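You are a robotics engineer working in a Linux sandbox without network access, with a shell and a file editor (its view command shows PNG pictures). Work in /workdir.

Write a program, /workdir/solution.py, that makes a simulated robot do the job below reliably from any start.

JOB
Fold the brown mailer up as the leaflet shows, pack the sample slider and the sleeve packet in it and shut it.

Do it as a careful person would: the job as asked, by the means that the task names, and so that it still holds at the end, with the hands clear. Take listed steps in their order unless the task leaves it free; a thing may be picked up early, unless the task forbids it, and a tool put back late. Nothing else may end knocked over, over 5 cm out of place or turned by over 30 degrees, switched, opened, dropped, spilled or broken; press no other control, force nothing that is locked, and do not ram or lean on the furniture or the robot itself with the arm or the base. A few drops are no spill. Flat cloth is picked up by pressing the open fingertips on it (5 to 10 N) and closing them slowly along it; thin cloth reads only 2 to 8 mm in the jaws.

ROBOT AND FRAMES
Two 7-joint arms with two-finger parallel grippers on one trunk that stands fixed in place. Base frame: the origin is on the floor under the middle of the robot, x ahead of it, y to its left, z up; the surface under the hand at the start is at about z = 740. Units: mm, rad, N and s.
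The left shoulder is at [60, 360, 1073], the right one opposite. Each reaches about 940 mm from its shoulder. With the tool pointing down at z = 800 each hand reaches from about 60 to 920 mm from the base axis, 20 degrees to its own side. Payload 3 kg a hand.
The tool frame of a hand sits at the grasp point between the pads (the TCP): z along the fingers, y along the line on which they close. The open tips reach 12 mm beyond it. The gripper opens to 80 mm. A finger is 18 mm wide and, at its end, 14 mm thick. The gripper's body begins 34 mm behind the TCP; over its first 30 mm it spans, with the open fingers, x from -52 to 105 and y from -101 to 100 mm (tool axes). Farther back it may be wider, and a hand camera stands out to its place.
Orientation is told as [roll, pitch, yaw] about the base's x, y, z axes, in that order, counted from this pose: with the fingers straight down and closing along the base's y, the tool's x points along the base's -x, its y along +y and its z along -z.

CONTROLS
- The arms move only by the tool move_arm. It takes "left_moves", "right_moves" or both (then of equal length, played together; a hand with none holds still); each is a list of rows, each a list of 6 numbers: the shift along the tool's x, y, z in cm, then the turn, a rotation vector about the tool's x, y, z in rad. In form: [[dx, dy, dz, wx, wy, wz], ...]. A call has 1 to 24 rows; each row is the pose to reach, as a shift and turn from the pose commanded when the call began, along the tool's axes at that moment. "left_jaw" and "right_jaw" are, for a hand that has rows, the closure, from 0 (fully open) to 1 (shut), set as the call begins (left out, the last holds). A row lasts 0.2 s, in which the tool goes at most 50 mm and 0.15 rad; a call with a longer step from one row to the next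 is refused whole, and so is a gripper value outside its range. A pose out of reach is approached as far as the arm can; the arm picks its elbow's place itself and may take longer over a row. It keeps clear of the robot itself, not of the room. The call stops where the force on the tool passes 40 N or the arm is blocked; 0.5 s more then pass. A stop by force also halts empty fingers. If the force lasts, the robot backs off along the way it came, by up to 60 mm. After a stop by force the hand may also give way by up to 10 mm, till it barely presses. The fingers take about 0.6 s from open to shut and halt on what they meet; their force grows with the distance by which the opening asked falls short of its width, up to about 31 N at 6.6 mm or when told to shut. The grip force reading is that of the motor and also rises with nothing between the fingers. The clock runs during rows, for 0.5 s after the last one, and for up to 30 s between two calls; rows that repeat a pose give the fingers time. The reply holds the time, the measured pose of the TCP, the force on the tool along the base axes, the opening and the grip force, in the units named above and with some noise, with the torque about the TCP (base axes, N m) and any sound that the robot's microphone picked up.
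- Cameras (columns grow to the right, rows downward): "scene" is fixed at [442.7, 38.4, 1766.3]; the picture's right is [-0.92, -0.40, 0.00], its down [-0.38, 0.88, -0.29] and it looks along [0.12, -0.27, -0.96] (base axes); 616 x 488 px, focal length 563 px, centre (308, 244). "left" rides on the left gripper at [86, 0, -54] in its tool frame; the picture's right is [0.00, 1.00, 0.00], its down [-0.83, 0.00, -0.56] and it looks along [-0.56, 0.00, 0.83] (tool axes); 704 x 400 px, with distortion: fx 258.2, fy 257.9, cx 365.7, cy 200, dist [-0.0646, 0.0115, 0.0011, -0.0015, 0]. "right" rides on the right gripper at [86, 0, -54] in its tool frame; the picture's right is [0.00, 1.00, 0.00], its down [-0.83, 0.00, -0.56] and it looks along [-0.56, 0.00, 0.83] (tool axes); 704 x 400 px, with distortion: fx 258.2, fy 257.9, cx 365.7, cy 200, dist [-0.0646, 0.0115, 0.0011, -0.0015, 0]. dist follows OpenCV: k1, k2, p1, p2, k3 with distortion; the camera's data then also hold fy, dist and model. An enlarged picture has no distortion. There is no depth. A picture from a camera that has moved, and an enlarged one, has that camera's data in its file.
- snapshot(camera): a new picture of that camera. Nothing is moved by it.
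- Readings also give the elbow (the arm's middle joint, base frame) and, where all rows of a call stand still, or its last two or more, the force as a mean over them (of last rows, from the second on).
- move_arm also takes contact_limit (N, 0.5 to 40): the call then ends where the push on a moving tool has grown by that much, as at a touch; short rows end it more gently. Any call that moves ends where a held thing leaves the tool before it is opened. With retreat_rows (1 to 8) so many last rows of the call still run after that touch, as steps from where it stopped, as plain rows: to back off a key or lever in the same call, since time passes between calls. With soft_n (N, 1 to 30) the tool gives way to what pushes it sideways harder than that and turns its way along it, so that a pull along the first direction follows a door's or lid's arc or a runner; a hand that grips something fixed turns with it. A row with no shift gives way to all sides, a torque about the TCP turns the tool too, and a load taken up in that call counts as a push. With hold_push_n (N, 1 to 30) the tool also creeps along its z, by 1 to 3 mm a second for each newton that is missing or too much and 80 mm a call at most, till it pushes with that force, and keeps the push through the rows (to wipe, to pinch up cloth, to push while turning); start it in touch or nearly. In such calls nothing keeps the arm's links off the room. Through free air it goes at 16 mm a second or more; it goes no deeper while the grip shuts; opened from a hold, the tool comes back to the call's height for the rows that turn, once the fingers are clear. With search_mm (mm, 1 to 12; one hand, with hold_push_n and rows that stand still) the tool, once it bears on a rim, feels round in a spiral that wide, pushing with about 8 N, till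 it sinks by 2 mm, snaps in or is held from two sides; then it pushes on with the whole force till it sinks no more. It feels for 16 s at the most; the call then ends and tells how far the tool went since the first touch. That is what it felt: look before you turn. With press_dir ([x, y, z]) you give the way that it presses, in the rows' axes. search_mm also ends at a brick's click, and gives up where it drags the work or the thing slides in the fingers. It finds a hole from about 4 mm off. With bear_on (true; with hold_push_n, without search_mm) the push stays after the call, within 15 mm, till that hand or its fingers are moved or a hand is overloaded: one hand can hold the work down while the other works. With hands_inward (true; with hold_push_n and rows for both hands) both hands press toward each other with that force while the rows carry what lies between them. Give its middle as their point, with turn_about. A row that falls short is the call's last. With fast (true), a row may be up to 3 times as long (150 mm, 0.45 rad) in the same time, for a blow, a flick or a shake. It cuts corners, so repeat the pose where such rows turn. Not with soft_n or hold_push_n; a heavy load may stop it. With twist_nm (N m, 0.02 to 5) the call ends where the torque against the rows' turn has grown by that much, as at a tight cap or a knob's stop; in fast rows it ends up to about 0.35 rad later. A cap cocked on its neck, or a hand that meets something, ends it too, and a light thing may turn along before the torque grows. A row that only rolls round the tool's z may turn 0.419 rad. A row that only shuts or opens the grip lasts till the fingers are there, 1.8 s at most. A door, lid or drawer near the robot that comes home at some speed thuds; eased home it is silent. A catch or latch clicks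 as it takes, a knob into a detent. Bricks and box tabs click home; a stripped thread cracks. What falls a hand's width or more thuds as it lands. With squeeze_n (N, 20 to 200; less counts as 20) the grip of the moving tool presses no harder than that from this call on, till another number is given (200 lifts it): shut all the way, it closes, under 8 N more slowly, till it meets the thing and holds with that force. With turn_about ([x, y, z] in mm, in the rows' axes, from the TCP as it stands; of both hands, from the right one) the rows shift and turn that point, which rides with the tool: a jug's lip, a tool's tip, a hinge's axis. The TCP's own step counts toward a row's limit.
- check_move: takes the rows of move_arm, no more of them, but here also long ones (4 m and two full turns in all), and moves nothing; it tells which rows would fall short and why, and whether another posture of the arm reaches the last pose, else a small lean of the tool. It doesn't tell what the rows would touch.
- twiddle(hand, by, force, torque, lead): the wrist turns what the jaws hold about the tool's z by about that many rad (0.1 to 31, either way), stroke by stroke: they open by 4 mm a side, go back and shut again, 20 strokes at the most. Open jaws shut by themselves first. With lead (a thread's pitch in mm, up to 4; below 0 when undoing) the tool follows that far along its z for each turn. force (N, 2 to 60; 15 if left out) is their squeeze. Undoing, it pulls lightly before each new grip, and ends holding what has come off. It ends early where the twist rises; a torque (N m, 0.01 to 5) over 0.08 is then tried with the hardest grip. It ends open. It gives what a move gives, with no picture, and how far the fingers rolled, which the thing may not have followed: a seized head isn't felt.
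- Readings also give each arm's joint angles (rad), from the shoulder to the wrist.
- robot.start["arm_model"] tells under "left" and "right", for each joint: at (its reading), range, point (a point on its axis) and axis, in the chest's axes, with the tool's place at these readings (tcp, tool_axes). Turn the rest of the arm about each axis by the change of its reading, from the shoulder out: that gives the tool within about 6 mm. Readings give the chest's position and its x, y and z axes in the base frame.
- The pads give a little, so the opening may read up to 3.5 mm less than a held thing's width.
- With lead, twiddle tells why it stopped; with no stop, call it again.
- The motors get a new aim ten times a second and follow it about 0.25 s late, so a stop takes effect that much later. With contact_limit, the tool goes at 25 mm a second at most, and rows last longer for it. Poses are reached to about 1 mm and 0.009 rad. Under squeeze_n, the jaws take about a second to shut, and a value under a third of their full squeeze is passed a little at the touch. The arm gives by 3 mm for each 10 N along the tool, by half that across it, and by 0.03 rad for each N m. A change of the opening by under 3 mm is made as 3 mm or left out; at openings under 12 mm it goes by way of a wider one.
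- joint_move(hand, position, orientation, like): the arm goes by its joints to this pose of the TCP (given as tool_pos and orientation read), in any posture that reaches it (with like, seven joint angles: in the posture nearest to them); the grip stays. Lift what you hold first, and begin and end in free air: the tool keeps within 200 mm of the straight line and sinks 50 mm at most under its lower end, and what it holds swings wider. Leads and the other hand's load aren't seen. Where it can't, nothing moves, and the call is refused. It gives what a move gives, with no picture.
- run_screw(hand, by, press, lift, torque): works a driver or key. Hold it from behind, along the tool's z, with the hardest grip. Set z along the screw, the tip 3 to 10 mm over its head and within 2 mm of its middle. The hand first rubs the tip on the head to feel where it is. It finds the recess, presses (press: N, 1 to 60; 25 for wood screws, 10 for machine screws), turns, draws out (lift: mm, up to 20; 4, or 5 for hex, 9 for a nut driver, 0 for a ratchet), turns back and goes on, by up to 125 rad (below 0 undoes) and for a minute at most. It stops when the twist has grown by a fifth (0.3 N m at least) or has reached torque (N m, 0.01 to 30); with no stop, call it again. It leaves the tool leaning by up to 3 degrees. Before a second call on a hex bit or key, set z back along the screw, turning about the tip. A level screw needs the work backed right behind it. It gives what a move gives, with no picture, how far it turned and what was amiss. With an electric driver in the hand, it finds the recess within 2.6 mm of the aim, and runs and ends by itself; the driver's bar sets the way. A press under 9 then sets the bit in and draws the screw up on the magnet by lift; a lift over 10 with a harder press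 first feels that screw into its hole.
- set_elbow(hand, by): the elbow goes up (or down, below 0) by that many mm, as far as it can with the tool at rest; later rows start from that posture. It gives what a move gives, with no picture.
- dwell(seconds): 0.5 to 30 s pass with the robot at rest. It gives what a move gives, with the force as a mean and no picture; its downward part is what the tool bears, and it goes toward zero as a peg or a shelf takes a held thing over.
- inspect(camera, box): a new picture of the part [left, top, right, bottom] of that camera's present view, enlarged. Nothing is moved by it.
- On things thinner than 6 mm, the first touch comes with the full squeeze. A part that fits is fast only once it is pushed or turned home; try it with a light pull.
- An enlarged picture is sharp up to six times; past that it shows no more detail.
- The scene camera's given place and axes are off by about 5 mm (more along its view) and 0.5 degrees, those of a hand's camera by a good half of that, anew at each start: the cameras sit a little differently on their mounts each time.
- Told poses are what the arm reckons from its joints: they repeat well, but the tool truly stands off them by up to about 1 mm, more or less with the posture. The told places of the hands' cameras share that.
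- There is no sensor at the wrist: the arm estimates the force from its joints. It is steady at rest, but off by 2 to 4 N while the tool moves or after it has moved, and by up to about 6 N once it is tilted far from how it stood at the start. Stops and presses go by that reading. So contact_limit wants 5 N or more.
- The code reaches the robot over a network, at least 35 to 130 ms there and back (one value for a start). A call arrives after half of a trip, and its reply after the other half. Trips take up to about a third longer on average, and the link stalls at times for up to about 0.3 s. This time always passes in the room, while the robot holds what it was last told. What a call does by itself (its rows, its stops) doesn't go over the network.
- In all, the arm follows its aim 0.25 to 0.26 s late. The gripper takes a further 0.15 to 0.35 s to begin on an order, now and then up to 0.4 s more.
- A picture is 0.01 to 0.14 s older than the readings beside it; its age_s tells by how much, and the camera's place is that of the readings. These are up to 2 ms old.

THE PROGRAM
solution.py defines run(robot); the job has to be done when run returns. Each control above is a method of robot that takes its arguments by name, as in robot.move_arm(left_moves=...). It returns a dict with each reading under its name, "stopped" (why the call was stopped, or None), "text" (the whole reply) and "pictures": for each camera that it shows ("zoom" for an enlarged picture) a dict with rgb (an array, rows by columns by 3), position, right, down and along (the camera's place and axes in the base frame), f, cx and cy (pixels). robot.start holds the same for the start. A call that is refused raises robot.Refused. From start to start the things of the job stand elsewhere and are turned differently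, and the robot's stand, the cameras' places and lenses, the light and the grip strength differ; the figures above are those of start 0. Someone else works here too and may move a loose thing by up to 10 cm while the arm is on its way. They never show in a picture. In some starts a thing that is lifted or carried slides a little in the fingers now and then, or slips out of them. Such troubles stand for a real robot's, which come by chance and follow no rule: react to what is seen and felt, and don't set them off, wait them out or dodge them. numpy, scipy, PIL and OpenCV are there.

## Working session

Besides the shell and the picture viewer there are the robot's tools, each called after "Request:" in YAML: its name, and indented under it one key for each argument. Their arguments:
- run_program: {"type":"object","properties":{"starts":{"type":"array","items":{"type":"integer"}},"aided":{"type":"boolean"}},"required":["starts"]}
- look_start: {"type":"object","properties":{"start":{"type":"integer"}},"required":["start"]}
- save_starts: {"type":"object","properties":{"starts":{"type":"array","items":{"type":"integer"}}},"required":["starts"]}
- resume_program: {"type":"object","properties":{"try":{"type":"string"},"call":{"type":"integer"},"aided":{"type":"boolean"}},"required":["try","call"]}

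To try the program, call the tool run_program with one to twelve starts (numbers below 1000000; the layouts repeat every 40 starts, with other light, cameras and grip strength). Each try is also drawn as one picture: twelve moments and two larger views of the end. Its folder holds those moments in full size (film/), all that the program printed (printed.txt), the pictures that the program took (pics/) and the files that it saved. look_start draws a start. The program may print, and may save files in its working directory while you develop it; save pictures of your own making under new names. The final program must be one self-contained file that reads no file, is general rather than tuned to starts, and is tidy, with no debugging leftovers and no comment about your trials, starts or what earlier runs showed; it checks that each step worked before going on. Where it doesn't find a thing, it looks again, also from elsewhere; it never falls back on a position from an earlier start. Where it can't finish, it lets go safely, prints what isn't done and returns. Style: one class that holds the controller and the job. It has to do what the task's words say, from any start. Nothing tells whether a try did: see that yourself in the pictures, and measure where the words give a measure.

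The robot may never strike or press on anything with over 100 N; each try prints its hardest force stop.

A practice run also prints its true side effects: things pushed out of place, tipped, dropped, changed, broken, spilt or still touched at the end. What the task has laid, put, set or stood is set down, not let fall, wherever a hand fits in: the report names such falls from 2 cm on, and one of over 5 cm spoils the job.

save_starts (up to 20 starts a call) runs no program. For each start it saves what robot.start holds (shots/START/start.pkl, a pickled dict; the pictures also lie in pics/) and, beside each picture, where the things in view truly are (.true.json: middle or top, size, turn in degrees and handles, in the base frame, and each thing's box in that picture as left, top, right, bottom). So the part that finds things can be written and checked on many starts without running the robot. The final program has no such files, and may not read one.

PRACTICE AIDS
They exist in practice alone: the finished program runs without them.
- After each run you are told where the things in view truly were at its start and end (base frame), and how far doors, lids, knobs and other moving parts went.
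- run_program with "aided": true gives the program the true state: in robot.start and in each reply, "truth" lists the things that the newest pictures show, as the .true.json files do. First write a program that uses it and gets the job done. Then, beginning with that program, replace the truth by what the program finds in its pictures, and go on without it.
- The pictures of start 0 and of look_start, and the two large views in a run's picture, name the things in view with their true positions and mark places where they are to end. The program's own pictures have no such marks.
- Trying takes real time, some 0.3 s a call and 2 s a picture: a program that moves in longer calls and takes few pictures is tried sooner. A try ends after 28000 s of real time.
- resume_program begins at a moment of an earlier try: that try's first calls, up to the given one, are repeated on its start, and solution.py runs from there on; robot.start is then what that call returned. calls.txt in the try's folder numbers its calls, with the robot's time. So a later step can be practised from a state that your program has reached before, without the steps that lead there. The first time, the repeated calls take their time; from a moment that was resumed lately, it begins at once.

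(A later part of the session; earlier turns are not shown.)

```bash
cd /workdir; cat dev/head.py dev/ctl.py dev/see.py
```

```text
"""Fold the brown mailer, pack the slider and the sleeve packet in it and shut it.

Lengths are in mm and angles in degrees. The box frame has its origin on the table under the middle
of the mailer's floor, y toward the lid and z up. Folding motions are written in that frame for the
right hand; the left hand plays their mirror image.
"""
import re

import cv2
import numpy as np
from scipy import ndimage
from scipy.spatial.transform import Rotation

RIGHT, LEFT = 1, -1
HAND = {RIGHT: "right", LEFT: "left"}
TABLE = 740.0
CARD = 3.0
TIP = np.array([8.9, 13.0, 12.3])  # half width, thickness and reach of a fingertip
CAMERA = np.array([86.0, 0.0, -54.0])
INWARD, FORWARD, OUTWARD = 0, 90, 180  # yaws of a hand in the box frame, named for where its camera stands
SHOULDER = np.array([60.0, 360.0])
REACH = 785.0  # over the table from a shoulder, with the fingers down
STIFFNESS = 2.8  # N for each mm that the arm gives

# Postures to ask of joint_move
ELBOW_UP = [0.35, -0.1, 0.1, 2.5, 0.2, 0.8, -0.7]
WRIST_ROLLED = [0.5, 0.6, 0.0, 2.5, -1.5, 0.9, 0.7]
ELBOW_OUT = [-1.2, 0.6, 1.3, 2.5, 0.8, 1.0, 0.7]

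LOOSE = dict(x=20, y=20, yaw=10)  # spread of a pose that the pictures alone decide
WIDE = (14, 10, 6, 4, 3)  # how far from the expected silhouette edges are sought, round by round, in pixels
ITEMS = {"slider": LEFT, "packet": RIGHT}  # the half of the box that each goes into


def vec(*values):
    return np.array(values, float)


def cos_sin(angle):
    return np.cos(np.radians(angle)), np.sin(np.radians(angle))


def wrap(angle, period=360):
    return (angle + period / 2) % period - period / 2


def distance(a, b):
    return np.hypot(a["x"] - b["x"], a["y"] - b["y"])


def rot(axis, angle):
    return Rotation.from_euler(axis, angle, degrees=True).as_matrix()


def facing(yaw, lean=0, pitch=0):
    """Fingers down and turned by yaw; then the wrist leans toward +x by lean and toward -y by pitch."""
    return rot("x", pitch) @ rot("y", lean) @ rot("z", yaw) @ np.diag([-1.0, 1.0, -1.0])


def reaching(point, axes, offset):
    """The pose that brings a place on the hand (offset, in tool axes) to a point."""
    return vec(*point) - axes @ vec(*offset), axes


def shifted(pose, *shift):
    return pose[0] + vec(*shift), pose[1]


def turned(pose, axis, angle, pivot):
    turn = rot(axis, angle)
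    return vec(*pivot) + turn @ (pose[0] - vec(*pivot)), turn @ pose[1]


def mirrored(s, pose):
    flip = np.diag([s, 1.0, 1.0])
    return flip @ pose[0], flip @ pose[1] @ np.diag([1.0, s, 1.0])


def rectangle(x0, x1, y0, y1):
    return [(x0, y0), (x1, y0), (x1, y1), (x0, y1)]


def mailer_panels():
    """name: (parent, point on the crease, direction of the crease, outline in the flat blank)"""
    def both(half):
        return half + [(-x, y) for x, y in reversed(half)]

    ear = [(90, 57.2), (139.7, 57.2), (139.7, 99), (115, 113.4), (90, 115)]
    wing = [(82, 119), (92, 121.5), (101, 125.5), (110, 132), (120, 141.5), (136, 164), (136, 195.3), (82, 215.3)]
    inner = [(163.1, 51), (224, 48.4), (224, 39), (226.4, 38), (226.4, 19), (224, 18)]
    panels = {
        "floor": (None, None, None, rectangle(-93.3, 93.3, -54, 54)),
        "front": ("floor", (0, -54), (-1, 0), both([(90, -54), (90, -117), (10.5, -117), (8, -110), (3, -106.8)])),
        "back": ("floor", (0, 54), (1, 0), rectangle(-90, 90, 54, 117)),
        "lid": ("back", (0, 117), (1, 0), rectangle(-82.3, 82.3, 117, 221.5)),
        "tuck": ("lid", (0, 221.5), (1, 0),
                 both([(77.2, 221.5), (77.2, 258), (75, 266), (70, 272.5), (63, 277), (56, 278.6)])),
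    }
    for s, side in HAND.items():
        for name, parent, crease, outline in (
                ("front ear", "front", 90, [(x, -y) for x, y in ear]),
                ("back ear", "back", 90, ear),
                ("wing", "lid", 82, wing),
                ("outer", "floor", 93.3, rectangle(93.3, 156.3, -55.5, 55.5)),
                ("top", side + " outer", 156.3, rectangle(156.3, 163.1, -51, 51)),
                ("inner", side + " top", 163.1, inner + [(x, -y) for x, y in reversed(inner)])):
            panels[f"{side} {name}"] = (parent, (s * crease, 0), (0, -s), [(s * x, y) for x, y in outline])
    return panels


def slab(length, width):
    return {"body": (None, None, None, rectangle(-length / 2, length / 2, -width / 2, width / 2))}


def rim(outline):
    """Points every 3 mm round an outline, the directions along it and out of it there, and the closed ring."""
    corners = np.c_[outline, np.zeros(len(outline))]
    sides = np.roll(corners, -1, 0) - corners
    lengths = np.linalg.norm(sides, axis=1)
    counts = np.maximum(lengths / 3, 1).astype(int)
    points = np.vstack([c + np.outer((np.arange(n) + 0.5) / n, d) for c, d, n in zip(corners, sides, counts)])
    along = np.repeat(sides / lengths[:, None], counts, 0)
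    outward = np.cross(along, [0, 0, np.sign(np.cross(corners, sides).sum())])
    return points, along, outward, np.insert(points, np.cumsum(counts) - counts, corners, 0)


# What is matched in the pictures: panels, their thickness and the height of their middle.
LOOKS = {
    "mailer": (mailer_panels(), CARD, CARD / 2),
    "slider": (slab(90, 44), 18.0, 9.0),
    "packet": (slab(70, 44), 0.0, 19.0),
}


class Setback(Exception):
    """A step did not come out as it should."""


class Packer:
    def __init__(self, robot):
        self.robot = robot
        self.readings = robot.start
        self.aim = {s: self.pose(s) for s in HAND}
        self.mount = {s: np.zeros(6) for s in HAND}
        self.balance = {}
        self.edge = None
        self.things = {}
        self.holder = None
        self.clicks = 0

    # Moving

    def keep(self, reply):
        if "left_tool_pos" in reply:
            self.readings = reply
        self.clicks += sum(line.count("click") for line in reply["text"].splitlines() if line.startswith("heard"))
        return reply

    def pose(self, s):
        turn = Rotation.from_euler("xyz", self.readings[HAND[s] + "_orientation"]).as_matrix()
        return vec(*self.readings[HAND[s] + "_tool_pos"]), turn @ facing(0)

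    def gap(self, s):
        return self.readings[HAND[s] + "_finger_gap"]

    def wait(self, seconds):
        self.keep(self.robot.dwell(seconds=seconds))

    def rows(self, paths, step, turn):
        """Cut the paths of one or both hands into rows of at most step and turn."""
        rows = {s: [self.aim[s]] for s in paths}
        for goals in zip(*paths.values()):
            legs = {s: (rows[s][-1], goal[0] - rows[s][-1][0],
                        Rotation.from_matrix(rows[s][-1][1].T @ goal[1]).as_rotvec()) for s, goal in zip(paths, goals)}
            count = int(max(max(np.linalg.norm(shift) / step, np.degrees(np.linalg.norm(spin)) / turn)
                            for _, shift, spin in legs.values()) - 1e-6) + 1
            for s, ((place, axes), shift, spin) in legs.items():
                rows[s] += [(place + shift * t, axes @ Rotation.from_rotvec(spin * t).as_matrix())
                            for t in np.arange(1, count + 1) / count]
        return {s: rows[s][1:] for s in paths}

    def send(self, rows, **options):
        for s in rows:
            place, axes = self.aim[s]
            options[HAND[s] + "_moves"] = [
                [*((p - place) @ axes / 10).tolist(), *Rotation.from_matrix(axes.T @ r).as_rotvec().tolist()]
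                for p, r in rows[s]]
        return self.keep(self.robot.move_arm(**options))

    def play(self, paths, opening=None, step=40, turn=7.4, hold=0, may_stop=False, **options):
        """Move hands through lists of base-frame poses. Returns whether they came to the end.
        Card that slides out from between the fingers stops a call; the stroke then goes on from there."""
        rows = {s: path + path[-1:] * hold for s, path in self.rows(paths, step, turn).items()}
        jaws = {} if opening is None else {HAND[s] + "_jaw": 1 - opening / 80 for s in rows}
        chances = 3
        while any(rows.values()):
            reply = self.send({s: rows[s][:24] for s in rows}, **jaws, **options)
            if not reply["stopped"] and "short by" not in reply["text"]:
                self.aim.update({s: rows[s][:24][-1] for s in rows})
                rows, jaws = {s: rows[s][24:] for s in rows}, {}
                continue
            meant = dict(self.aim)
            self.aim.update({s: self.pose(s) for s in (HAND if reply["stopped"] else rows)})
            let_out = re.search(r"row (\d+).*left the tool", reply["stopped"] or "")
            if may_stop:
                return False
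            if not let_out or not chances:
                raise Setback(reply["stopped"] or "a pose is out of reach")
            chances -= 1
            rows = self.rows({s: rows[s][max(int(let_out[1]) - 1, 0):] if s in rows else [meant[s]] * len(
                next(iter(rows.values()))[max(int(let_out[1]) - 1, 0):]) for s in HAND}, step, turn)
        return True

    def swing_arm(self, s, pose, posture=ELBOW_UP):
        orientation = Rotation.from_matrix(pose[1] @ facing(0)).as_euler("xyz")
        reply = self.keep(self.robot.joint_move(hand=HAND[s], position=pose[0].tolist(),
                                                orientation=orientation.tolist(), like=posture))
        self.aim[s] = self.pose(s) if reply["stopped"] else pose
        if reply["stopped"]:
            raise Setback(reply["stopped"])

    def jaws(self, s, opening, hold=0):
        self.play({s: [self.aim[s]]}, opening, hold=hold)

    @property
    def box(self):
        return self.things["mailer"]

    def frame(self):
        return vec(self.box["x"], self.box["y"], TABLE), rot("z", self.box["yaw"])

    def to_base(self, s, pose):
        (origin, axes), (place, turn) = self.frame(), mirrored(s, pose)
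        return origin + axes @ place, axes @ turn

    def to_box(self, s, pose):
        origin, axes = self.frame()
        return mirrored(s, ((pose[0] - origin) @ axes, axes.T @ pose[1]))

    def here(self, s):
        return self.to_box(s, self.aim[s])

    def stroke(self, s, poses, opening=None, **how):
        """Move one hand through box-frame poses."""
        return self.play({s: [self.to_base(s, pose) for pose in poses]}, opening, **how)

    def withdraw(self, s):
        """Go up and out to the hand's own side, where the arm is free to change its posture."""
        place, axes = self.aim[s]
        station = vec(max(self.box["x"], 430), self.box["y"] - 290 * s, TABLE + 220)
        if np.linalg.norm(place - station) > 1:
            self.play({s: [(vec(*place[:2], max(place[2], TABLE + 110)), axes), (station, axes)]})
        return station

    def approach(self, s, pose, posture=ELBOW_UP):
        """Come to a box-frame pose from above, in a fresh posture."""
        self.swing_arm(s, (self.withdraw(s), self.to_base(s, pose)[1]), posture)
        self.stroke(s, [shifted(pose, 0, 0, max(110 - pose[0][2], 0)), pose])

    def press(self, s, point, axes, force, opening):
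        """Bear down on flat card with the lower fingertip."""
        pose = vec(*point, CARD + np.abs(axes[2]) @ (TIP + [0, opening / 2, 0])), axes
        self.stroke(s, [shifted(pose, 0, 0, 12)])
        self.stroke(s, [shifted(pose, 0, 0, 3)], step=5)
        self.stroke(s, [shifted(pose, 0, 0, -force / STIFFNESS)], step=1.2)

    def load(self, s):
        """The force with which a hand bears down, judged by how far the arm gives."""
        return (self.pose(s)[0] - self.aim[s][0])[2] * STIFFNESS

    def bear(self, s, force=10):
        """Raise or lower a hand that holds the box until it presses it on the table with this force."""
        for _ in range(5):
            missing = force - self.load(s)
            if abs(missing) < 2.5:
                return
            self.play({s: [shifted(self.aim[s], 0, 0, -min(missing / STIFFNESS, 4))]}, step=1.3)

    def holds_card(self, s):
        return 1.5 < self.gap(s) < 5

    def pinch(self, s, what):
        self.jaws(s, 0, hold=5)
        if not self.holds_card(s):
            raise Setback(f"the fingers missed the {what}")

    def back_off(self, s):
        """Loosen the fingers and draw them back along themselves, then up."""
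        place, axes = self.aim[s]
        self.play({s: [(place, axes)]}, min(self.gap(s) + 14, 80), hold=4, may_stop=True, squeeze_n=200)
        if place[2] < TABLE + 200:
            drawn = place - 80 * axes[:, 2]
            self.play({s: [(drawn, axes), (vec(*drawn[:2], TABLE + 220), axes)]}, step=15, may_stop=True)

    # Seeing

    def view(self, s):
        """A new picture from one hand's camera."""
        picture = self.keep(self.robot.snapshot(camera=HAND[s]))["pictures"][HAND[s]]
        return dict(picture, hand=s, axes=np.column_stack([picture[k] for k in ("right", "down", "along")]))

    def camera(self, view, mount=None):
        """Place and axes of a view's camera, corrected for how it sits on its mount."""
        mount = self.mount[view["hand"]] if mount is None else mount
        return (view["position"] + view["axes"] @ mount[:3],
                view["axes"] @ Rotation.from_rotvec(np.radians(mount[3:])).as_matrix())

    def project(self, view, points, mount=None):
        place, axes = self.camera(view, mount)
        local = (points - place) @ axes
        x, y = np.moveaxis(np.clip(local[..., :2] / np.maximum(local[..., 2:], 1), -2, 2), -1, 0)
        k1, k2, p1, p2, k3 = view["dist"]
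        r2 = x * x + y * y
        gain = 1 + r2 * (k1 + r2 * (k2 + r2 * k3))
        return np.stack([view["cx"] + view["f"] * (x * gain + 2 * p1 * x * y + p2 * (r2 + 2 * x * x)),
                         view["cy"] + view["fy"] * (y * gain + p1 * (r2 + 2 * y * y) + 2 * p2 * x * y)], -1) - 0.5

    @staticmethod
    def sample(image, pixels, outside=0.0):
        pixels = pixels.astype(np.float32)
        return cv2.remap(image, pixels[..., 0], pixels[..., 1], cv2.INTER_LINEAR, borderValue=[outside] * 3)

    def from_above(self, view, image, xs, ys, height=0.0):
        """The image laid out on a level grid of base x (rows) and y (columns)."""
        grid = np.stack(np.meshgrid(xs, ys, [TABLE + height], indexing="ij"), -1)[:, :, 0]
        return self.sample(image, self.project(view, grid))

    def colour(self, view, thing):
        """How strongly each pixel shows the colour of a thing; the table gives 0 in light and shade."""
        if thing not in view:
            r, g, b = np.moveaxis(view["rgb"].astype(np.float32) * self.balance[view["hand"]], -1, 0)
            if thing == "mailer":
                strength = r - b
            elif thing == "slider":
                strength = b - np.maximum(r, g)
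            else:
                scale = view["f"] / (view["position"][2] - TABLE)
                around = ndimage.percentile_filter(g[4::8, 4::8], 60, int(22 * scale) + 1)
                white = np.minimum(g, 1.25 * np.minimum(r, b)) - 1.1 * cv2.resize(around, g.shape[::-1])
                strength = np.maximum(white, 0) + 2 * np.maximum(g - np.maximum(r, b) - 3, 0)
                strength = ndimage.grey_closing(strength, int(7 * scale) | 1)
            view[thing] = np.maximum(strength, 0).astype(np.float32)
        return view[thing]

    def presence(self, view, thing):
        """Near 1 on a thing and near 0 elsewhere."""
        level = view["rgb"].astype(np.float32) @ self.balance[view["hand"]] + 90
        return np.clip(cv2.GaussianBlur(self.colour(view, thing) / level, (0, 0), 0.8) * 12 - 0.5, 0, 1)

    @staticmethod
    def placed(thing, state):
        """Rotation and shift that take each panel from its flat outline to the base frame."""
        panels, _, height = LOOKS[thing]
        frames = {}
        for name, (parent, point, direction, _) in panels.items():
            if parent is None:
                frames[name] = rot("z", state["yaw"]), vec(state["x"], state["y"], TABLE + height)
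                continue
            turn = Rotation.from_rotvec(vec(*direction, 0) * np.radians(state.get(name, 0))).as_matrix()
            axes, shift = frames[parent]
            frames[name] = axes @ turn, shift + axes @ (vec(*point, 0) - turn @ vec(*point, 0))
        return np.array([f[0] for f in frames.values()]), np.array([f[1] for f in frames.values()])

    def silhouette(self, view, thing, state):
        """The part of the picture that the thing covers, at twice the picture's size."""
        panels, thickness, _ = LOOKS[thing]
        mask = np.zeros((2 * view["rgb"].shape[0], 2 * view["rgb"].shape[1]), np.float32)
        for panel, axes, shift in zip(panels.values(), *self.placed(thing, state)):
            ring = rim(panel[3])[3]
            for depth in np.linspace(-0.5, 0.5, 5) * thickness:
                pixels = self.project(view, (ring + [0, 0, depth]) @ axes.T + shift)
                cv2.fillPoly(mask, [np.round(pixels * 16).astype(np.int32)], 1, shift=3)
        return mask

    def outline(self, view, thing, state):
        """Points on the thing's silhouette: their panel, place on it, place in the room, pixel,
        outward direction in the picture and the width in pixels of the cut edge that shows there."""
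        panels, thickness, _ = LOOKS[thing]
        eye = self.camera(view)[0]
        mask = self.silhouette(view, thing, state)
        parts = []
        for index, (panel, axes, shift) in enumerate(zip(panels.values(), *self.placed(thing, state))):
            points, along, outward, _ = rim(panel[3])
            to_eye = (eye - shift) @ axes - points
            cut = (outward * to_eye).sum(1) > 0
            points[:, 2] = np.sign(to_eye[:, 2]) * thickness / 2 * ~cut
            world = points @ axes.T + shift
            pixel = self.project(view, world)
            normal = (self.project(view, world + along @ axes.T) - pixel) @ [[0, 1], [-1, 0]]
            normal /= np.linalg.norm(normal, axis=1, keepdims=True) + 1e-9
            normal *= np.sign(((self.project(view, world + outward @ axes.T) - pixel) * normal).sum(1))[:, None]
            width = cut * np.abs(((self.project(view, world + axes[:, 2] * thickness) - pixel) * normal).sum(1))
            parts.append((np.full(len(points), index), points, world, pixel, normal, width))
        index, points, world, pixel, normal, width = map(np.concatenate, zip(*parts))
        offsets = (width[:, None] / 2 + [2, 4, 1]) * [1, 1, -1]
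        covered = self.sample(mask, 2 * (pixel[:, None] + normal[:, None] * offsets[..., None]), 0.5)
        keep = (covered[:, :2].max(1) < 0.1) & (covered[:, 2] > 0.9)
        return index[keep], points[keep], world[keep], pixel[keep], normal[keep], width[keep]

    def edges(self, view, thing, state, reach):
        """Pair silhouette points with the places within reach (pixels) where the thing's colour ends."""
        index, points, _, pixel, normal, width = self.outline(view, thing, state)
        if not len(index):
            return index, points, pixel, normal, width, 0
        steps = np.arange(-reach - 2.5, reach + 2.6, 0.5)
        profile = self.sample(cv2.GaussianBlur(self.colour(view, thing), (0, 0), 0.6),
                              pixel[:, None] + normal[:, None] * steps[:, None], np.nan)
        slope = profile[:, :-2] - profile[:, 2:]
        before, here, after = slope[:, 3:-5], slope[:, 4:-4], slope[:, 5:-3]
        inside, beyond = profile[:, :-10], profile[:, 10:]
        valid = (here >= before) & (here > after) & (inside - beyond > 12) & (beyond < 0.5 * inside)
        score = np.where(valid, here * (1 - beyond / (inside + 1)) ** 2, 0)
        found = np.flatnonzero(score.max(1) > 0)
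        best = found, score.argmax(1)[found]
        offset = steps[5:-5][best[1]] + 0.25 * (before - after)[best] / (before - 2 * here + after)[best]
        return (index[found], points[found], pixel[found] + normal[found] * offset[:, None], normal[found],
                width[found], len(index))

    def fit(self, views, thing, guess, spread, calibrate=False, reaches=(10, 6, 4, 3)):
        """Adjust the entries of a state that are named in spread (and the camera mounts, if asked) until
        the silhouettes lie on the pictures' edges. Returns the state and the share of points that agree."""
        names = list(spread)
        hands = sorted({view["hand"] for view in views}) if calibrate else []
        prior = np.r_[[guess.get(name, 0) for name in names], np.zeros(6 * len(hands))]
        sigma = np.r_[list(spread.values()), [3, 3, 5, 0.3, 0.3, 0.3] * len(hands)]
        values = np.concatenate([prior[:len(names)]] + [self.mount[s] for s in hands])

        def unpack(values):
            return dict(guess, **dict(zip(names, values))), dict(zip(hands, values[len(names):].reshape(-1, 6)))

        def residuals(values):
            state, mounts = unpack(values)
            axes, shifts = self.placed(thing, state)
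            misses = []
            for view, (index, points, pixel, normal, _, _) in zip(views, pairs):
                world = np.einsum("nij,nj->ni", axes[index], points) + shifts[index]
                misses.append(((self.project(view, world, mounts.get(view["hand"])) - pixel) * normal).sum(1))
            return np.concatenate(misses)

        for reach in reaches:
            pairs = [self.edges(view, thing, unpack(values)[0], reach) for view in views]
            noise = np.hypot(reach / 6, np.concatenate([pair[4] for pair in pairs]) / 2)
            for _ in range(5):
                miss = residuals(values)
                slopes = np.column_stack([(residuals(values + d) - miss) * 100 for d in np.eye(len(values)) / 100])
                weighted = slopes.T * (0.02 if calibrate else 0.2) / (noise ** 2 + miss ** 2)
                values = values - np.linalg.solve(weighted @ slopes + np.diag(sigma ** -2.0),
                                                  weighted @ miss + (values - prior) / sigma ** 2)
            self.mount.update(unpack(values)[1])
        agree = np.sum(np.abs(residuals(values)) < 3 * noise)
        return unpack(values)[0], agree / max(sum(pair[5] for pair in pairs), 20)

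    def search(self, view, thing, guess, span, turn, band):
        """The state within span and turn of the guess that has the most of the thing's colour a band's
        width inside its silhouette and the least outside."""
        _, _, world, pixel, normal, _ = self.outline(view, thing, guess)
        if not len(world):
            return guess
        place, axes = self.camera(view)
        chosen = slice(None, None, len(world) // 120 + 1)
        middle = vec(guess["x"], guess["y"], 0)
        rays = (world - place)[chosen]
        across = normal[chosen] @ axes[:, :2].T
        across -= rays * ((across * rays).sum(1) / (rays * rays).sum(1))[:, None]
        across *= band / np.linalg.norm(across, axis=1, keepdims=True)
        if np.ptp(world[:, 2]) < 20:
            across -= rays * across[:, 2:] / rays[:, 2:]
        points = np.r_[world[chosen] - across, world[chosen] + across] - middle
        steps = np.arange(-span, span + 1e-3, 0.7 * band)
        shifts = np.stack(np.meshgrid(steps, steps, [0]), -1).reshape(-1, 3) + middle
        image = self.presence(view, thing)
        best = -np.inf, guess
        for yaw in np.arange(-turn, turn + 1e-3, 50 * band / np.linalg.norm(points[:, :2], axis=1).max()):
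            seen = self.sample(image, self.project(view, points @ rot("z", yaw).T + shifts[:, None]))
            scores = seen @ np.repeat([1, -1], len(rays))
            if scores.max() > best[0]:
                x, y, _ = shifts[scores.argmax()]
                best = scores.max(), dict(guess, x=x, y=y, yaw=wrap(guess["yaw"] + yaw))
        return best[1]

    def spot(self, view, thing):
        """Look all over the table for a thing that lies flat; None if it does not show."""
        xs, ys = np.arange(self.edge - 150, self.edge + 440, 2.0), np.arange(-750, 750, 2.0)
        image = self.from_above(view, self.presence(view, thing), xs, ys, LOOKS[thing][2])
        _, _, stats, middles = cv2.connectedComponentsWithStats((image > 0.3).astype(np.uint8))
        area, span, turn, band = (1e5, 90, 180, 18) if thing == "mailer" else (3800, 20, 90, 7)
        misfit = np.abs(np.log(4 * stats[1:, cv2.CC_STAT_AREA] / area))
        for blob in np.argsort(misfit)[:min(6, np.sum(misfit < 1.5))] + 1:
            guess = dict(x=xs[int(middles[blob, 1])], y=ys[int(middles[blob, 0])], yaw=0.0)
            state, share = self.fit([view], thing, self.search(view, thing, guess, span, turn, band), LOOSE)
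            if share > 0.6 and (thing != "packet" or self.striped(view, state)):
                return state
        return None

    def striped(self, view, state):
        """Whether one long edge of a would-be packet is green and the other white."""
        axes, shift = (frames[0] for frames in self.placed("packet", state))
        grid = np.stack(np.meshgrid(np.arange(-30, 31, 3), [-17.5, 17.5], [0]), -1)[:, :, 0]
        rgb = self.sample(view["rgb"], self.project(view, grid @ axes.T + shift)) * self.balance[view["hand"]]
        return np.ptp(np.median((rgb[..., 1] - rgb[..., 0]) / (rgb[..., 1] + 20), 1)) > 0.07

    def sticks_out(self, views, state, fold, angle):
        """How much card shows where it would only be if one fold stood at another angle, from 0 to 1."""
        seen = []
        for view in views:
            expected = ndimage.maximum_filter(self.silhouette(view, "mailer", state), 15)
            beyond = self.silhouette(view, "mailer", dict(state, **{fold: angle})) > expected
            muted = 4.0 * view["rgb"][..., 2] > view["rgb"][..., 0]
            seen.append((self.presence(view, "mailer") * muted)[beyond[::2, ::2]])
        return np.concatenate(seen).sum() / (sum(map(len, seen)) + 30)

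    def read_table(self, views):
        """Find the table's front edge and take each camera's white balance from the grey top."""
        xs, ys = np.arange(240, 600, 1.0), np.arange(-420, 421, 6.0)
        rises = []
        for view in views:
            grey = self.from_above(view, view["rgb"].astype(np.float32).mean(2), xs, ys)
            rises.append(grey[6:] - grey[:-6])
        self.edge = xs[3 + np.median(np.hstack(rises), 1).argmax()]
        for view in views:
            top = self.from_above(view, view["rgb"], np.arange(15, 400, 6.0) + self.edge, ys).reshape(-1, 3) + 1.0
            self.balance[view["hand"]] = np.median(top[:, 1:2] / top, 0).astype(np.float32)
```

```bash
cd /workdir; sed -n 1,360p dev/job.py
```

```text
    def aim_camera(self, eye, target):
        """The hand's pose that puts its camera at eye with target in the clear part of the picture."""
        dx, dy, dz = target - eye
        tilt = np.degrees(np.arctan2(np.hypot(dx, dy), -dz))
        return reaching(eye, rot("z", np.degrees(np.arctan2(dy, dx))) @ facing(0, 22 - tilt), CAMERA)

    def overview(self, shift=(0, 0, 0)):
        """Both cameras' pictures of the whole table."""
        poses = {s: [shifted(self.aim[s], 0, 0, max(TABLE + 180 - self.aim[s][0][2], 0)),
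                     shifted((vec(420, -220 * s, TABLE + 500), facing(0, 6)), *shift)] for s in HAND}
        self.play(poses, 80)
        return [self.view(s) for s in HAND]

    def survey(self, *names):
        """Find things that lie flat anywhere on the table, from further places if need be."""
        missing = list(names)
        for shift in ((0, 0, 0), (110, 70, -70), (60, -110, -120), (-40, 0, 40)):
            views = self.overview(shift)
            if self.edge is None:
                self.read_table(views)
            for thing in list(missing):
                state = self.spot(views[0], thing) or self.spot(views[1], thing)
                if state:
                    self.things[thing] = self.fit(views, thing, state, LOOSE)[0]
                    missing.remove(thing)
            if not missing:
                return views
        raise Setback("cannot see the " + " or the ".join(missing))

    def calibrate(self):
        """Learn how the cameras sit on their mounts from views of the flat blank from several sides."""
        for s in HAND:
            self.swing_arm(s, (vec(420, -220 * s, TABLE + 500), facing(0, 6)))
        for _ in range(3):
            self.survey("mailer")
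            middle = self.to_base(RIGHT, (vec(0, 60, 0), np.eye(3)))[0]
            views = []
            for s in HAND:
                self.play({-s: [(vec(400, 400 * s, TABLE + 410), facing(0))]})
                for yaw, height, back in ((0, 380, 80), (70 * s, 330, 120), (-50 * s, 300, 26)):
                    eye = middle + rot("z", yaw) @ vec(-back, 0, height)
                    self.play({s: [self.aim_camera(eye, middle)]}, hold=2, may_stop=True)
                    views.append(self.view(s))
            self.play({LEFT: [(vec(400, 400, TABLE + 410), facing(0))]})
            state, _ = self.fit(views, "mailer", self.box, LOOSE, calibrate=True, reaches=(10, 6, 4, 3, 3))
            if all(self.fit([view], "mailer", state, dict(x=0.1), reaches=(3,))[1] > 0.7 for view in views):
                return
            self.mount = {s: np.zeros(6) for s in HAND}
        raise Setback("the pictures of the blank do not agree")

    def inspect(self, **folds):
        """Look at the mailer with the free hands and bring its pose and folds up to date.
        folds: what has changed since the last look, as name=(expected angle, spread)."""
        spread = dict({name: 2 for name in LOOKS["mailer"][0] if name != "floor"}, **LOOSE)
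        guess = dict(self.box)
        for name, (angle, width) in folds.items():
            guess[name.replace("_", " ")], spread[name.replace("_", " ")] = angle, width
        for back, height in ((120, 370), (70, 400)):
            origin, views = self.frame()[0], []
            for s in HAND:
                if s != self.holder:
                    eye = vec(max(origin[0], 430) - back, origin[1] - 270 * s, TABLE + height)
                    self.withdraw(s)
                    self.swing_arm(s, self.aim_camera(eye, origin + [0, 0, 50]))
                    self.jaws(s, 80)
                    views.append(self.view(s))
            state, share = self.fit(views, "mailer", guess, spread, reaches=WIDE)
            if not self.holder and share < 0.8:
                found = self.search(views[0], "mailer", guess, 120, 40, 12)
                state, share = self.fit(views, "mailer", found, spread, reaches=WIDE)
            if share > (0.5 if self.holder else 0.75):
                self.confirm(views, state)
                return views
        raise Setback("the mailer does not look as it should")

    def confirm(self, views, state):
        """Accept a new state of the mailer if no flap that was folded shows where it stood before."""
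        for fold in LOOKS["mailer"][0]:
            old, new = self.box.get(fold, 0), state.get(fold, 0)
            if abs(new - old) > 15 and self.sticks_out(views, state, fold, old) > 0.4:
                raise Setback(f"the {fold} did not stay folded")
        self.things["mailer"] = state

    # The slider and the packet

    def pick_up(self, thing):
        """Take an item across its width, by its upper half, and lift it a little. Returns the hand."""
        for _ in range(5):
            s = RIGHT if self.things[thing]["y"] < 0 else LEFT
            self.play({s: [self.over(thing, 200), self.over(thing, 110)]}, 80, hold=1)
            state = self.spot(self.view(s), thing)
            if not state:
                self.survey(thing)
                continue
            known, self.things[thing] = self.things[thing], state
            if distance(state, known) > 15:
                continue
            self.play({s: [self.over(thing, 110), self.over(thing, 50)]}, 64)
            if self.play({s: [self.over(thing, 20)]}, step=4, may_stop=True, contact_limit=10):
                self.jaws(s, 0, hold=4)
                self.play({s: [self.over(thing, 33)]}, step=5, may_stop=True)
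                if self.carries(s):
                    return s
            self.jaws(s, 80, hold=2)
            self.play({s: [shifted(self.aim[s], 0, 0, 90)]})
        raise Setback(f"cannot pick up the {thing}")

    def over(self, thing, height):
        """The hand's pose above an item. Beside the standing box it leans, so that its body clears the walls."""
        state = self.things[thing]
        axes = rot("z", wrap(state["yaw"], 180))
        toward_box = (self.frame()[0] - [state["x"], state["y"], 0]) @ axes[:, 1]
        roll = 10 * np.sign(toward_box) * (self.box_begun() and distance(state, self.box) < 220)
        return vec(state["x"], state["y"], TABLE + height + abs(roll) / 4), axes @ facing(0, -5, roll)

    def carries(self, s):
        return 38 < self.gap(s) < 48

    def keep_out(self, xs, ys, course):
        """The parts of the table that the blank and the hands will sweep."""
        mask = np.zeros((len(xs), len(ys)), np.uint8)

        def cover(points):
            cells = (np.asarray(points)[:, 1::-1] - [ys[0], xs[0]]) / (xs[1] - xs[0])
            cv2.fillPoly(mask, [np.round(cells).astype(np.int32)], 1)

        for state in course + [dict(x=x, y=0, yaw=-90) for x in (self.goal(), max(self.goal() - 108, 424))]:
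            for panel, axes, shift in zip(LOOKS["mailer"][0].values(), *self.placed("mailer", state)):
                cover(np.c_[panel[3], np.zeros(len(panel[3]))] @ axes.T + shift)
        goal = vec(max(self.goal(), 424), 0)
        cover(goal + rectangle(-32, 32, -345, 345))
        cover(goal + rectangle(-110, 170, -215, 215))
        return ndimage.distance_transform_edt(mask == 0) * (xs[1] - xs[0]) < 22

    def clear_away(self, thing, views, course):
        """Move an item to the nearest bare place if it lies in the way. Returns whether it did."""
        xs, ys = np.arange(self.edge - 60, self.edge + 480, 4), np.arange(-700, 700, 4)
        state = self.things[thing]
        offsets = np.stack(np.meshgrid(*[np.arange(-60, 61, 4)] * 2, [0], indexing="ij"), -1)[:, :, 0]
        footprint = (np.abs(offsets @ rot("z", state["yaw"]))[..., :2] <= LOOKS[thing][0]["body"][3][2]).all(-1)
        away = np.hypot(xs[:, None] - state["x"], ys - state["y"])
        swept = ndimage.binary_dilation(self.keep_out(xs, ys, course), footprint)
        if not swept.flat[away.argmin()]:
            return False
        view = views[int(state["y"] > 0)]
        rgb = self.from_above(view, view["rgb"], xs, ys) * self.balance[view["hand"]]
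        grey = rgb.mean(2) / np.median(rgb[20:100, 70:-70].mean(2))
        bare = (np.abs(np.log(grey + 0.01)) < 0.45) & (np.ptp(rgb, axis=2) < 0.2 * rgb.max(2)) | (away < 70)
        bare[xs < self.edge + 5] = False
        taken = swept | ndimage.binary_dilation(~ndimage.median_filter(bare, 3), footprint)
        cost = np.where(ndimage.binary_dilation(taken, iterations=5) | (xs[:, None] > self.edge + 300), np.inf, away)
        if np.isinf(cost.min()):
            raise Setback(f"there is no room to put the {thing} aside")
        row, column = np.unravel_index(cost.argmin(), cost.shape)
        s = self.pick_up(thing)
        self.things[thing].update(x=xs[row], y=ys[column])
        if self.play({s: [self.over(thing, 30)]}, step=20, may_stop=True):
            self.play({s: [self.over(thing, 19.5)]}, step=2.5, may_stop=True, contact_limit=8)
        self.jaws(s, 80, hold=2)
        return True

    def lies_in_box(self, views, thing):
        """Whether the slider's blue, or for the packet neither blue nor brown, covers a part of the floor."""
        origin, axes = self.frame()
        level = np.stack(np.meshgrid(np.arange(-76, 77, 2), np.arange(-32, 45, 2), [21]), -1)[:, :, 0] @ axes.T + origin
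        areas = []
        for view in views:
            blue, brown = (self.sample(self.presence(view, name), self.project(view, level), 1.0) > 0.5
                           for name in ("slider", "mailer"))
            areas.append(4 * np.sum(~brown & (blue == (thing == "slider"))))
        return max(areas) > 1200

    def glance(self, s):
        """Bring the box's pose up to date with this hand's camera. Returns whether the box was found."""
        state, share = self.fit([self.view(s)], "mailer", self.box, LOOSE, reaches=WIDE)
        if share > 0.75 and distance(state, self.box) > 3:
            self.things["mailer"] = state
        return share > 0.75

    def pack(self, thing):
        """Carry an item low over the table to the box, over its side wall and down onto its floor."""
        def carry(*places, step=20, **how):
            done = self.stroke(s, [(vec(*p), facing(FORWARD, 0, 5)) for p in places], step=step, may_stop=True, **how)
            if not self.carries(s):
                raise Setback(f"the {thing} slipped out of the fingers")
            return done

        if self.lies_in_box([self.view(s) for s in HAND], thing):
            return
        s = self.pick_up(thing)
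        x = 34 * ITEMS[thing] * s
        arrived = (carry((250, -12, 30)) and self.glance(-s)
                   and carry((250, -12, 96), (x, -12, 96), (x, 2, 96), step=30))
        if arrived:
            carry((x, 2, 35.5), step=4, contact_limit=10)
        if not arrived or self.here(s)[0][2] > 48:
            carry((*self.here(s)[0][:2], 96), (250, -12, 96), (250, -12, 32))
            carry((250, -12, 20), step=2.5, contact_limit=8)
            self.things[thing].update(zip("xy", self.aim[s][0]), yaw=self.box["yaw"] + 90)
            raise Setback(f"the way into the box is not free for the {thing}")
        self.jaws(s, 52, hold=3)
        self.stroke(s, [(vec(*p), self.here(s)[1]) for p in ((x, 2, 90), (x, -14, 110), (250, -14, 140))], step=20)
        if not self.lies_in_box(self.inspect(), thing):
            raise Setback(f"the {thing} does not show in the box")

    # Bringing the blank to the table's edge

    def goal(self):
        """Where the floor's middle lies when the front wall overhangs with room for the hand under it."""
        return np.clip(380, self.edge + 76, self.edge + 94)

    def course(self, turn, pull, count):
        """States of the blank as it turns about its centre of mass, which goes to pull short of its goal."""
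        def lever(yaw):
            return 62 * vec(*cos_sin(yaw + 90))

        start = vec(self.box["x"], self.box["y"]) + lever(self.box["yaw"])
        travel = vec(self.goal() + 62 - pull, 0) - start
        states = []
        for t in np.linspace(0, 1, count + 1):
            yaw = self.box["yaw"] + turn * t
            x, y = start + travel * min(t * (2 if abs(turn) > 40 else 1), 1) - lever(yaw)
            states.append(dict(x=x, y=y, yaw=yaw))
        return states

    @staticmethod
    def notch(state, corner, clearance):
        """Where a shut hand stands in the notch between an ear and a side of the blank."""
        c, n = cos_sin(state["yaw"])
        axes = np.array([[c, -n], [n, c]])
        return vec(state["x"], state["y"]) + axes @ (corner * (vec(139.7, 55.5) + clearance + TIP[:2] @ np.abs(axes)))

    def plan_slide(self):
        """The notch for the right hand, the turn and the pull that bring the blank furthest in one go."""
        def slack(state, corner):
            right, left = self.notch(state, corner, 1), self.notch(state, -corner, 1)
            stretch = max(np.linalg.norm(left - SHOULDER), np.linalg.norm(right * [1, -1] - SHOULDER))
            return min(REACH - stretch, min(left[0], right[0]) - 240, (left - right)[1] - 70)

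        wanted, plans = wrap(-90 - self.box["yaw"]), []
        for corner in (vec(1, 1), vec(1, -1), vec(-1, 1), vec(-1, -1)):
            for pull in (0, 28, 55):
                for turn in np.linspace(wanted, 0, int(abs(wanted) / 4) + 2):
                    room = min(slack(state, corner) for state in self.course(turn, pull, 12))
                    if room > 0:
                        plans.append((abs(wanted - turn) + pull / 4 - room / 1000, corner, turn, pull))
                        break
        if not plans:
            raise Setback("the blank lies out of reach")
        return min(plans, key=lambda plan: plan[0])[1:]

    def herd(self, corner, turn, pull):
        """Slide and turn the blank with a fingertip in each of two opposite notches of its outline."""
        def tips(states, clearance, heights):
            return {s: [(vec(*self.notch(state, corner * s, clearance), TABLE + TIP[2] + heights[s]), facing(0))
                        for state in states] for s in HAND}

        def skim(states, clearance, **how):
            done = self.play(tips(states, clearance, heights), may_stop=True, **how)
            for s in HAND:
                heights[s] += 0.8 * (TABLE + TIP[2] + 1.3 - self.pose(s)[0][2])
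            return done

        self.play({s: [(vec(self.box["x"], self.box["y"] - 250 * s, TABLE + 180), facing(0))] for s in HAND})
        self.play(tips([self.box], 12, dict.fromkeys(HAND, 110)), may_stop=True)
        state, share = self.fit([self.view(s) for s in HAND], "mailer", self.box, LOOSE)
        if share < 0.6 or distance(state, self.box) > 6:
            return
        self.things["mailer"] = state
        legs = int((np.radians(abs(turn)) * 200 + distance(state, self.course(turn, pull, 1)[1])) / 40) + 1
        course = self.course(turn, pull, 4 * legs)
        heights = dict.fromkeys(HAND, 1.3)
        if (self.play(tips([state], 12, dict.fromkeys(HAND, 10)), 0, may_stop=True)
                and skim([state], 12) and skim([state], 12) and skim([state], 1, step=4)
                and all(skim(course[first:first + 4], 1) for first in range(1, len(course), 4))):
            self.play(tips(course[-1:], 5, dict.fromkeys(HAND, 13)), may_stop=True)
        self.play({s: [shifted(self.aim[s], 0, 0, 100)] for s in HAND}, may_stop=True)

    def lay_out(self):
        """Lay the blank with its lid away from the robot and its front wall over the table's edge."""
        for _ in range(14):
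            views = self.survey("mailer", *ITEMS)
            plan = self.plan_slide()
            if any(self.clear_away(thing, views, self.course(*plan[1:], 40)) for thing in ITEMS):
                continue
            if abs(wrap(self.box["yaw"] + 90)) < 2.5 and abs(self.box["x"] - self.goal() - 1) < 5 and abs(self.box["y"]) < 12:
                return
            self.herd(*plan)
        raise Setback("cannot bring the blank to the table's edge")

    # Folding

    @staticmethod
    def on_front(x, depth, wall=90, lean=0, floor=0, slack=0):
        """A grip on the front wall, depth from its crease, while the floor is tipped up about the back crease."""
        (cf, sf), (cw, sw) = cos_sin(floor), cos_sin(wall)
        place = vec(x, 54 - (108 - slack) * cf - depth * cw, CARD / 2 + (108 - slack) * sf + depth * sw)
        return place, facing(OUTWARD, lean, 90 - wall)

    def raise_front(self):
        """Pin the blank, lift its front wall where it overhangs the table's edge and take hold of it."""
        def lift(angle, radius=62.3, pitch=30, along=-2, opening=80):
            c, n = cos_sin(angle)
            point = 70, -54 - radius * c - 1.5 * n, 1.5 + radius * n - 1.5 * c
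            return reaching(point, facing(OUTWARD, 5 - pitch * 2 / 3, pitch), (0, opening / 2, along))

        if not self.box_begun():
            self.lay_out()
        self.inspect(front=(self.box.get("front", 0), 10))
        pin, start = facing(OUTWARD, 28, 0.4), int(np.clip(self.box["front"] - 2, 0, 60))
        self.approach(LEFT, (vec(35, 58, 80), pin))
        self.approach(RIGHT, shifted(lift(start, 78, 24), 0, 0, 70), WRIST_ROLLED)
        self.press(LEFT, (35, 58), pin, 22, 80)
        self.stroke(RIGHT, [lift(start, 78, 24), lift(start - 8, 73), lift(start - 8)], step=20)
        self.stroke(RIGHT, [lift(angle) for angle in range(start, 67, 6)] + [lift(66)], step=8)
        self.box["front"] = 40
        self.jaws(RIGHT, 48)
        self.stroke(RIGHT, [lift(86, 45, 18, TIP[2], 48)], step=8)
        for _ in range(3):
            self.jaws(RIGHT, 16)
            self.stroke(RIGHT, [lift(106, 38, 0, TIP[2], 16)], step=4, turn=4, hold=2)
            self.stroke(RIGHT, [self.on_front(70, 50, 90, 5)], step=4)
            self.pinch(RIGHT, "front wall")
            if self.load(RIGHT) < 10:
                break
        else:
            raise Setback("the front wall's edge is caught in the fingers")
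        self.holder = RIGHT
        self.box["front"] = 90
        self.stroke(LEFT, [(vec(35, 58, 35), pin)])

    def raise_back(self):
        """Hold the lid down and tip the floor over by the front wall, to break the back crease."""
        def tipped(angles, slack=0):
            return [self.on_front(70, 50, max(90, a - 8), 5, a, slack * min(a / 15, 1)) for a in angles]

        prop = facing(OUTWARD, 30)
        self.slide(np.clip(424, self.box["x"] - 108, self.box["x"]))
        if self.box.get("back", 0) < 45:
            self.approach(LEFT, (vec(60, 200, 45), prop))
            self.jaws(LEFT, 20)
            self.press(LEFT, (60, 200), prop, 15, 0)
            self.stroke(RIGHT, tipped(range(8, 113, 8), 1))
            self.stroke(LEFT, [(vec(60, 200, 22), prop), (vec(70, 222, 30), prop), (vec(250, 222, 110), prop)])
            self.stroke(RIGHT, tipped(range(118, 143, 6), 1))
            self.wait(9)
            self.box["back"] = 69
            self.stroke(RIGHT, tipped(range(140, 5, -10)))
        self.stroke(RIGHT, tipped([0]), step=3)
        self.slide(max(self.goal(), 424))
        self.bear(RIGHT)
        self.inspect(back=(69, 6))
        if self.box["back"] < 58:
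            raise Setback("the back wall does not stay up")

    def slide(self, x):
        """Push or pull the held box along the table."""
        self.play({self.holder: [shifted(self.aim[self.holder], x - self.box["x"], 0, 0)]}, step=15)
        self.box["x"] = x
```

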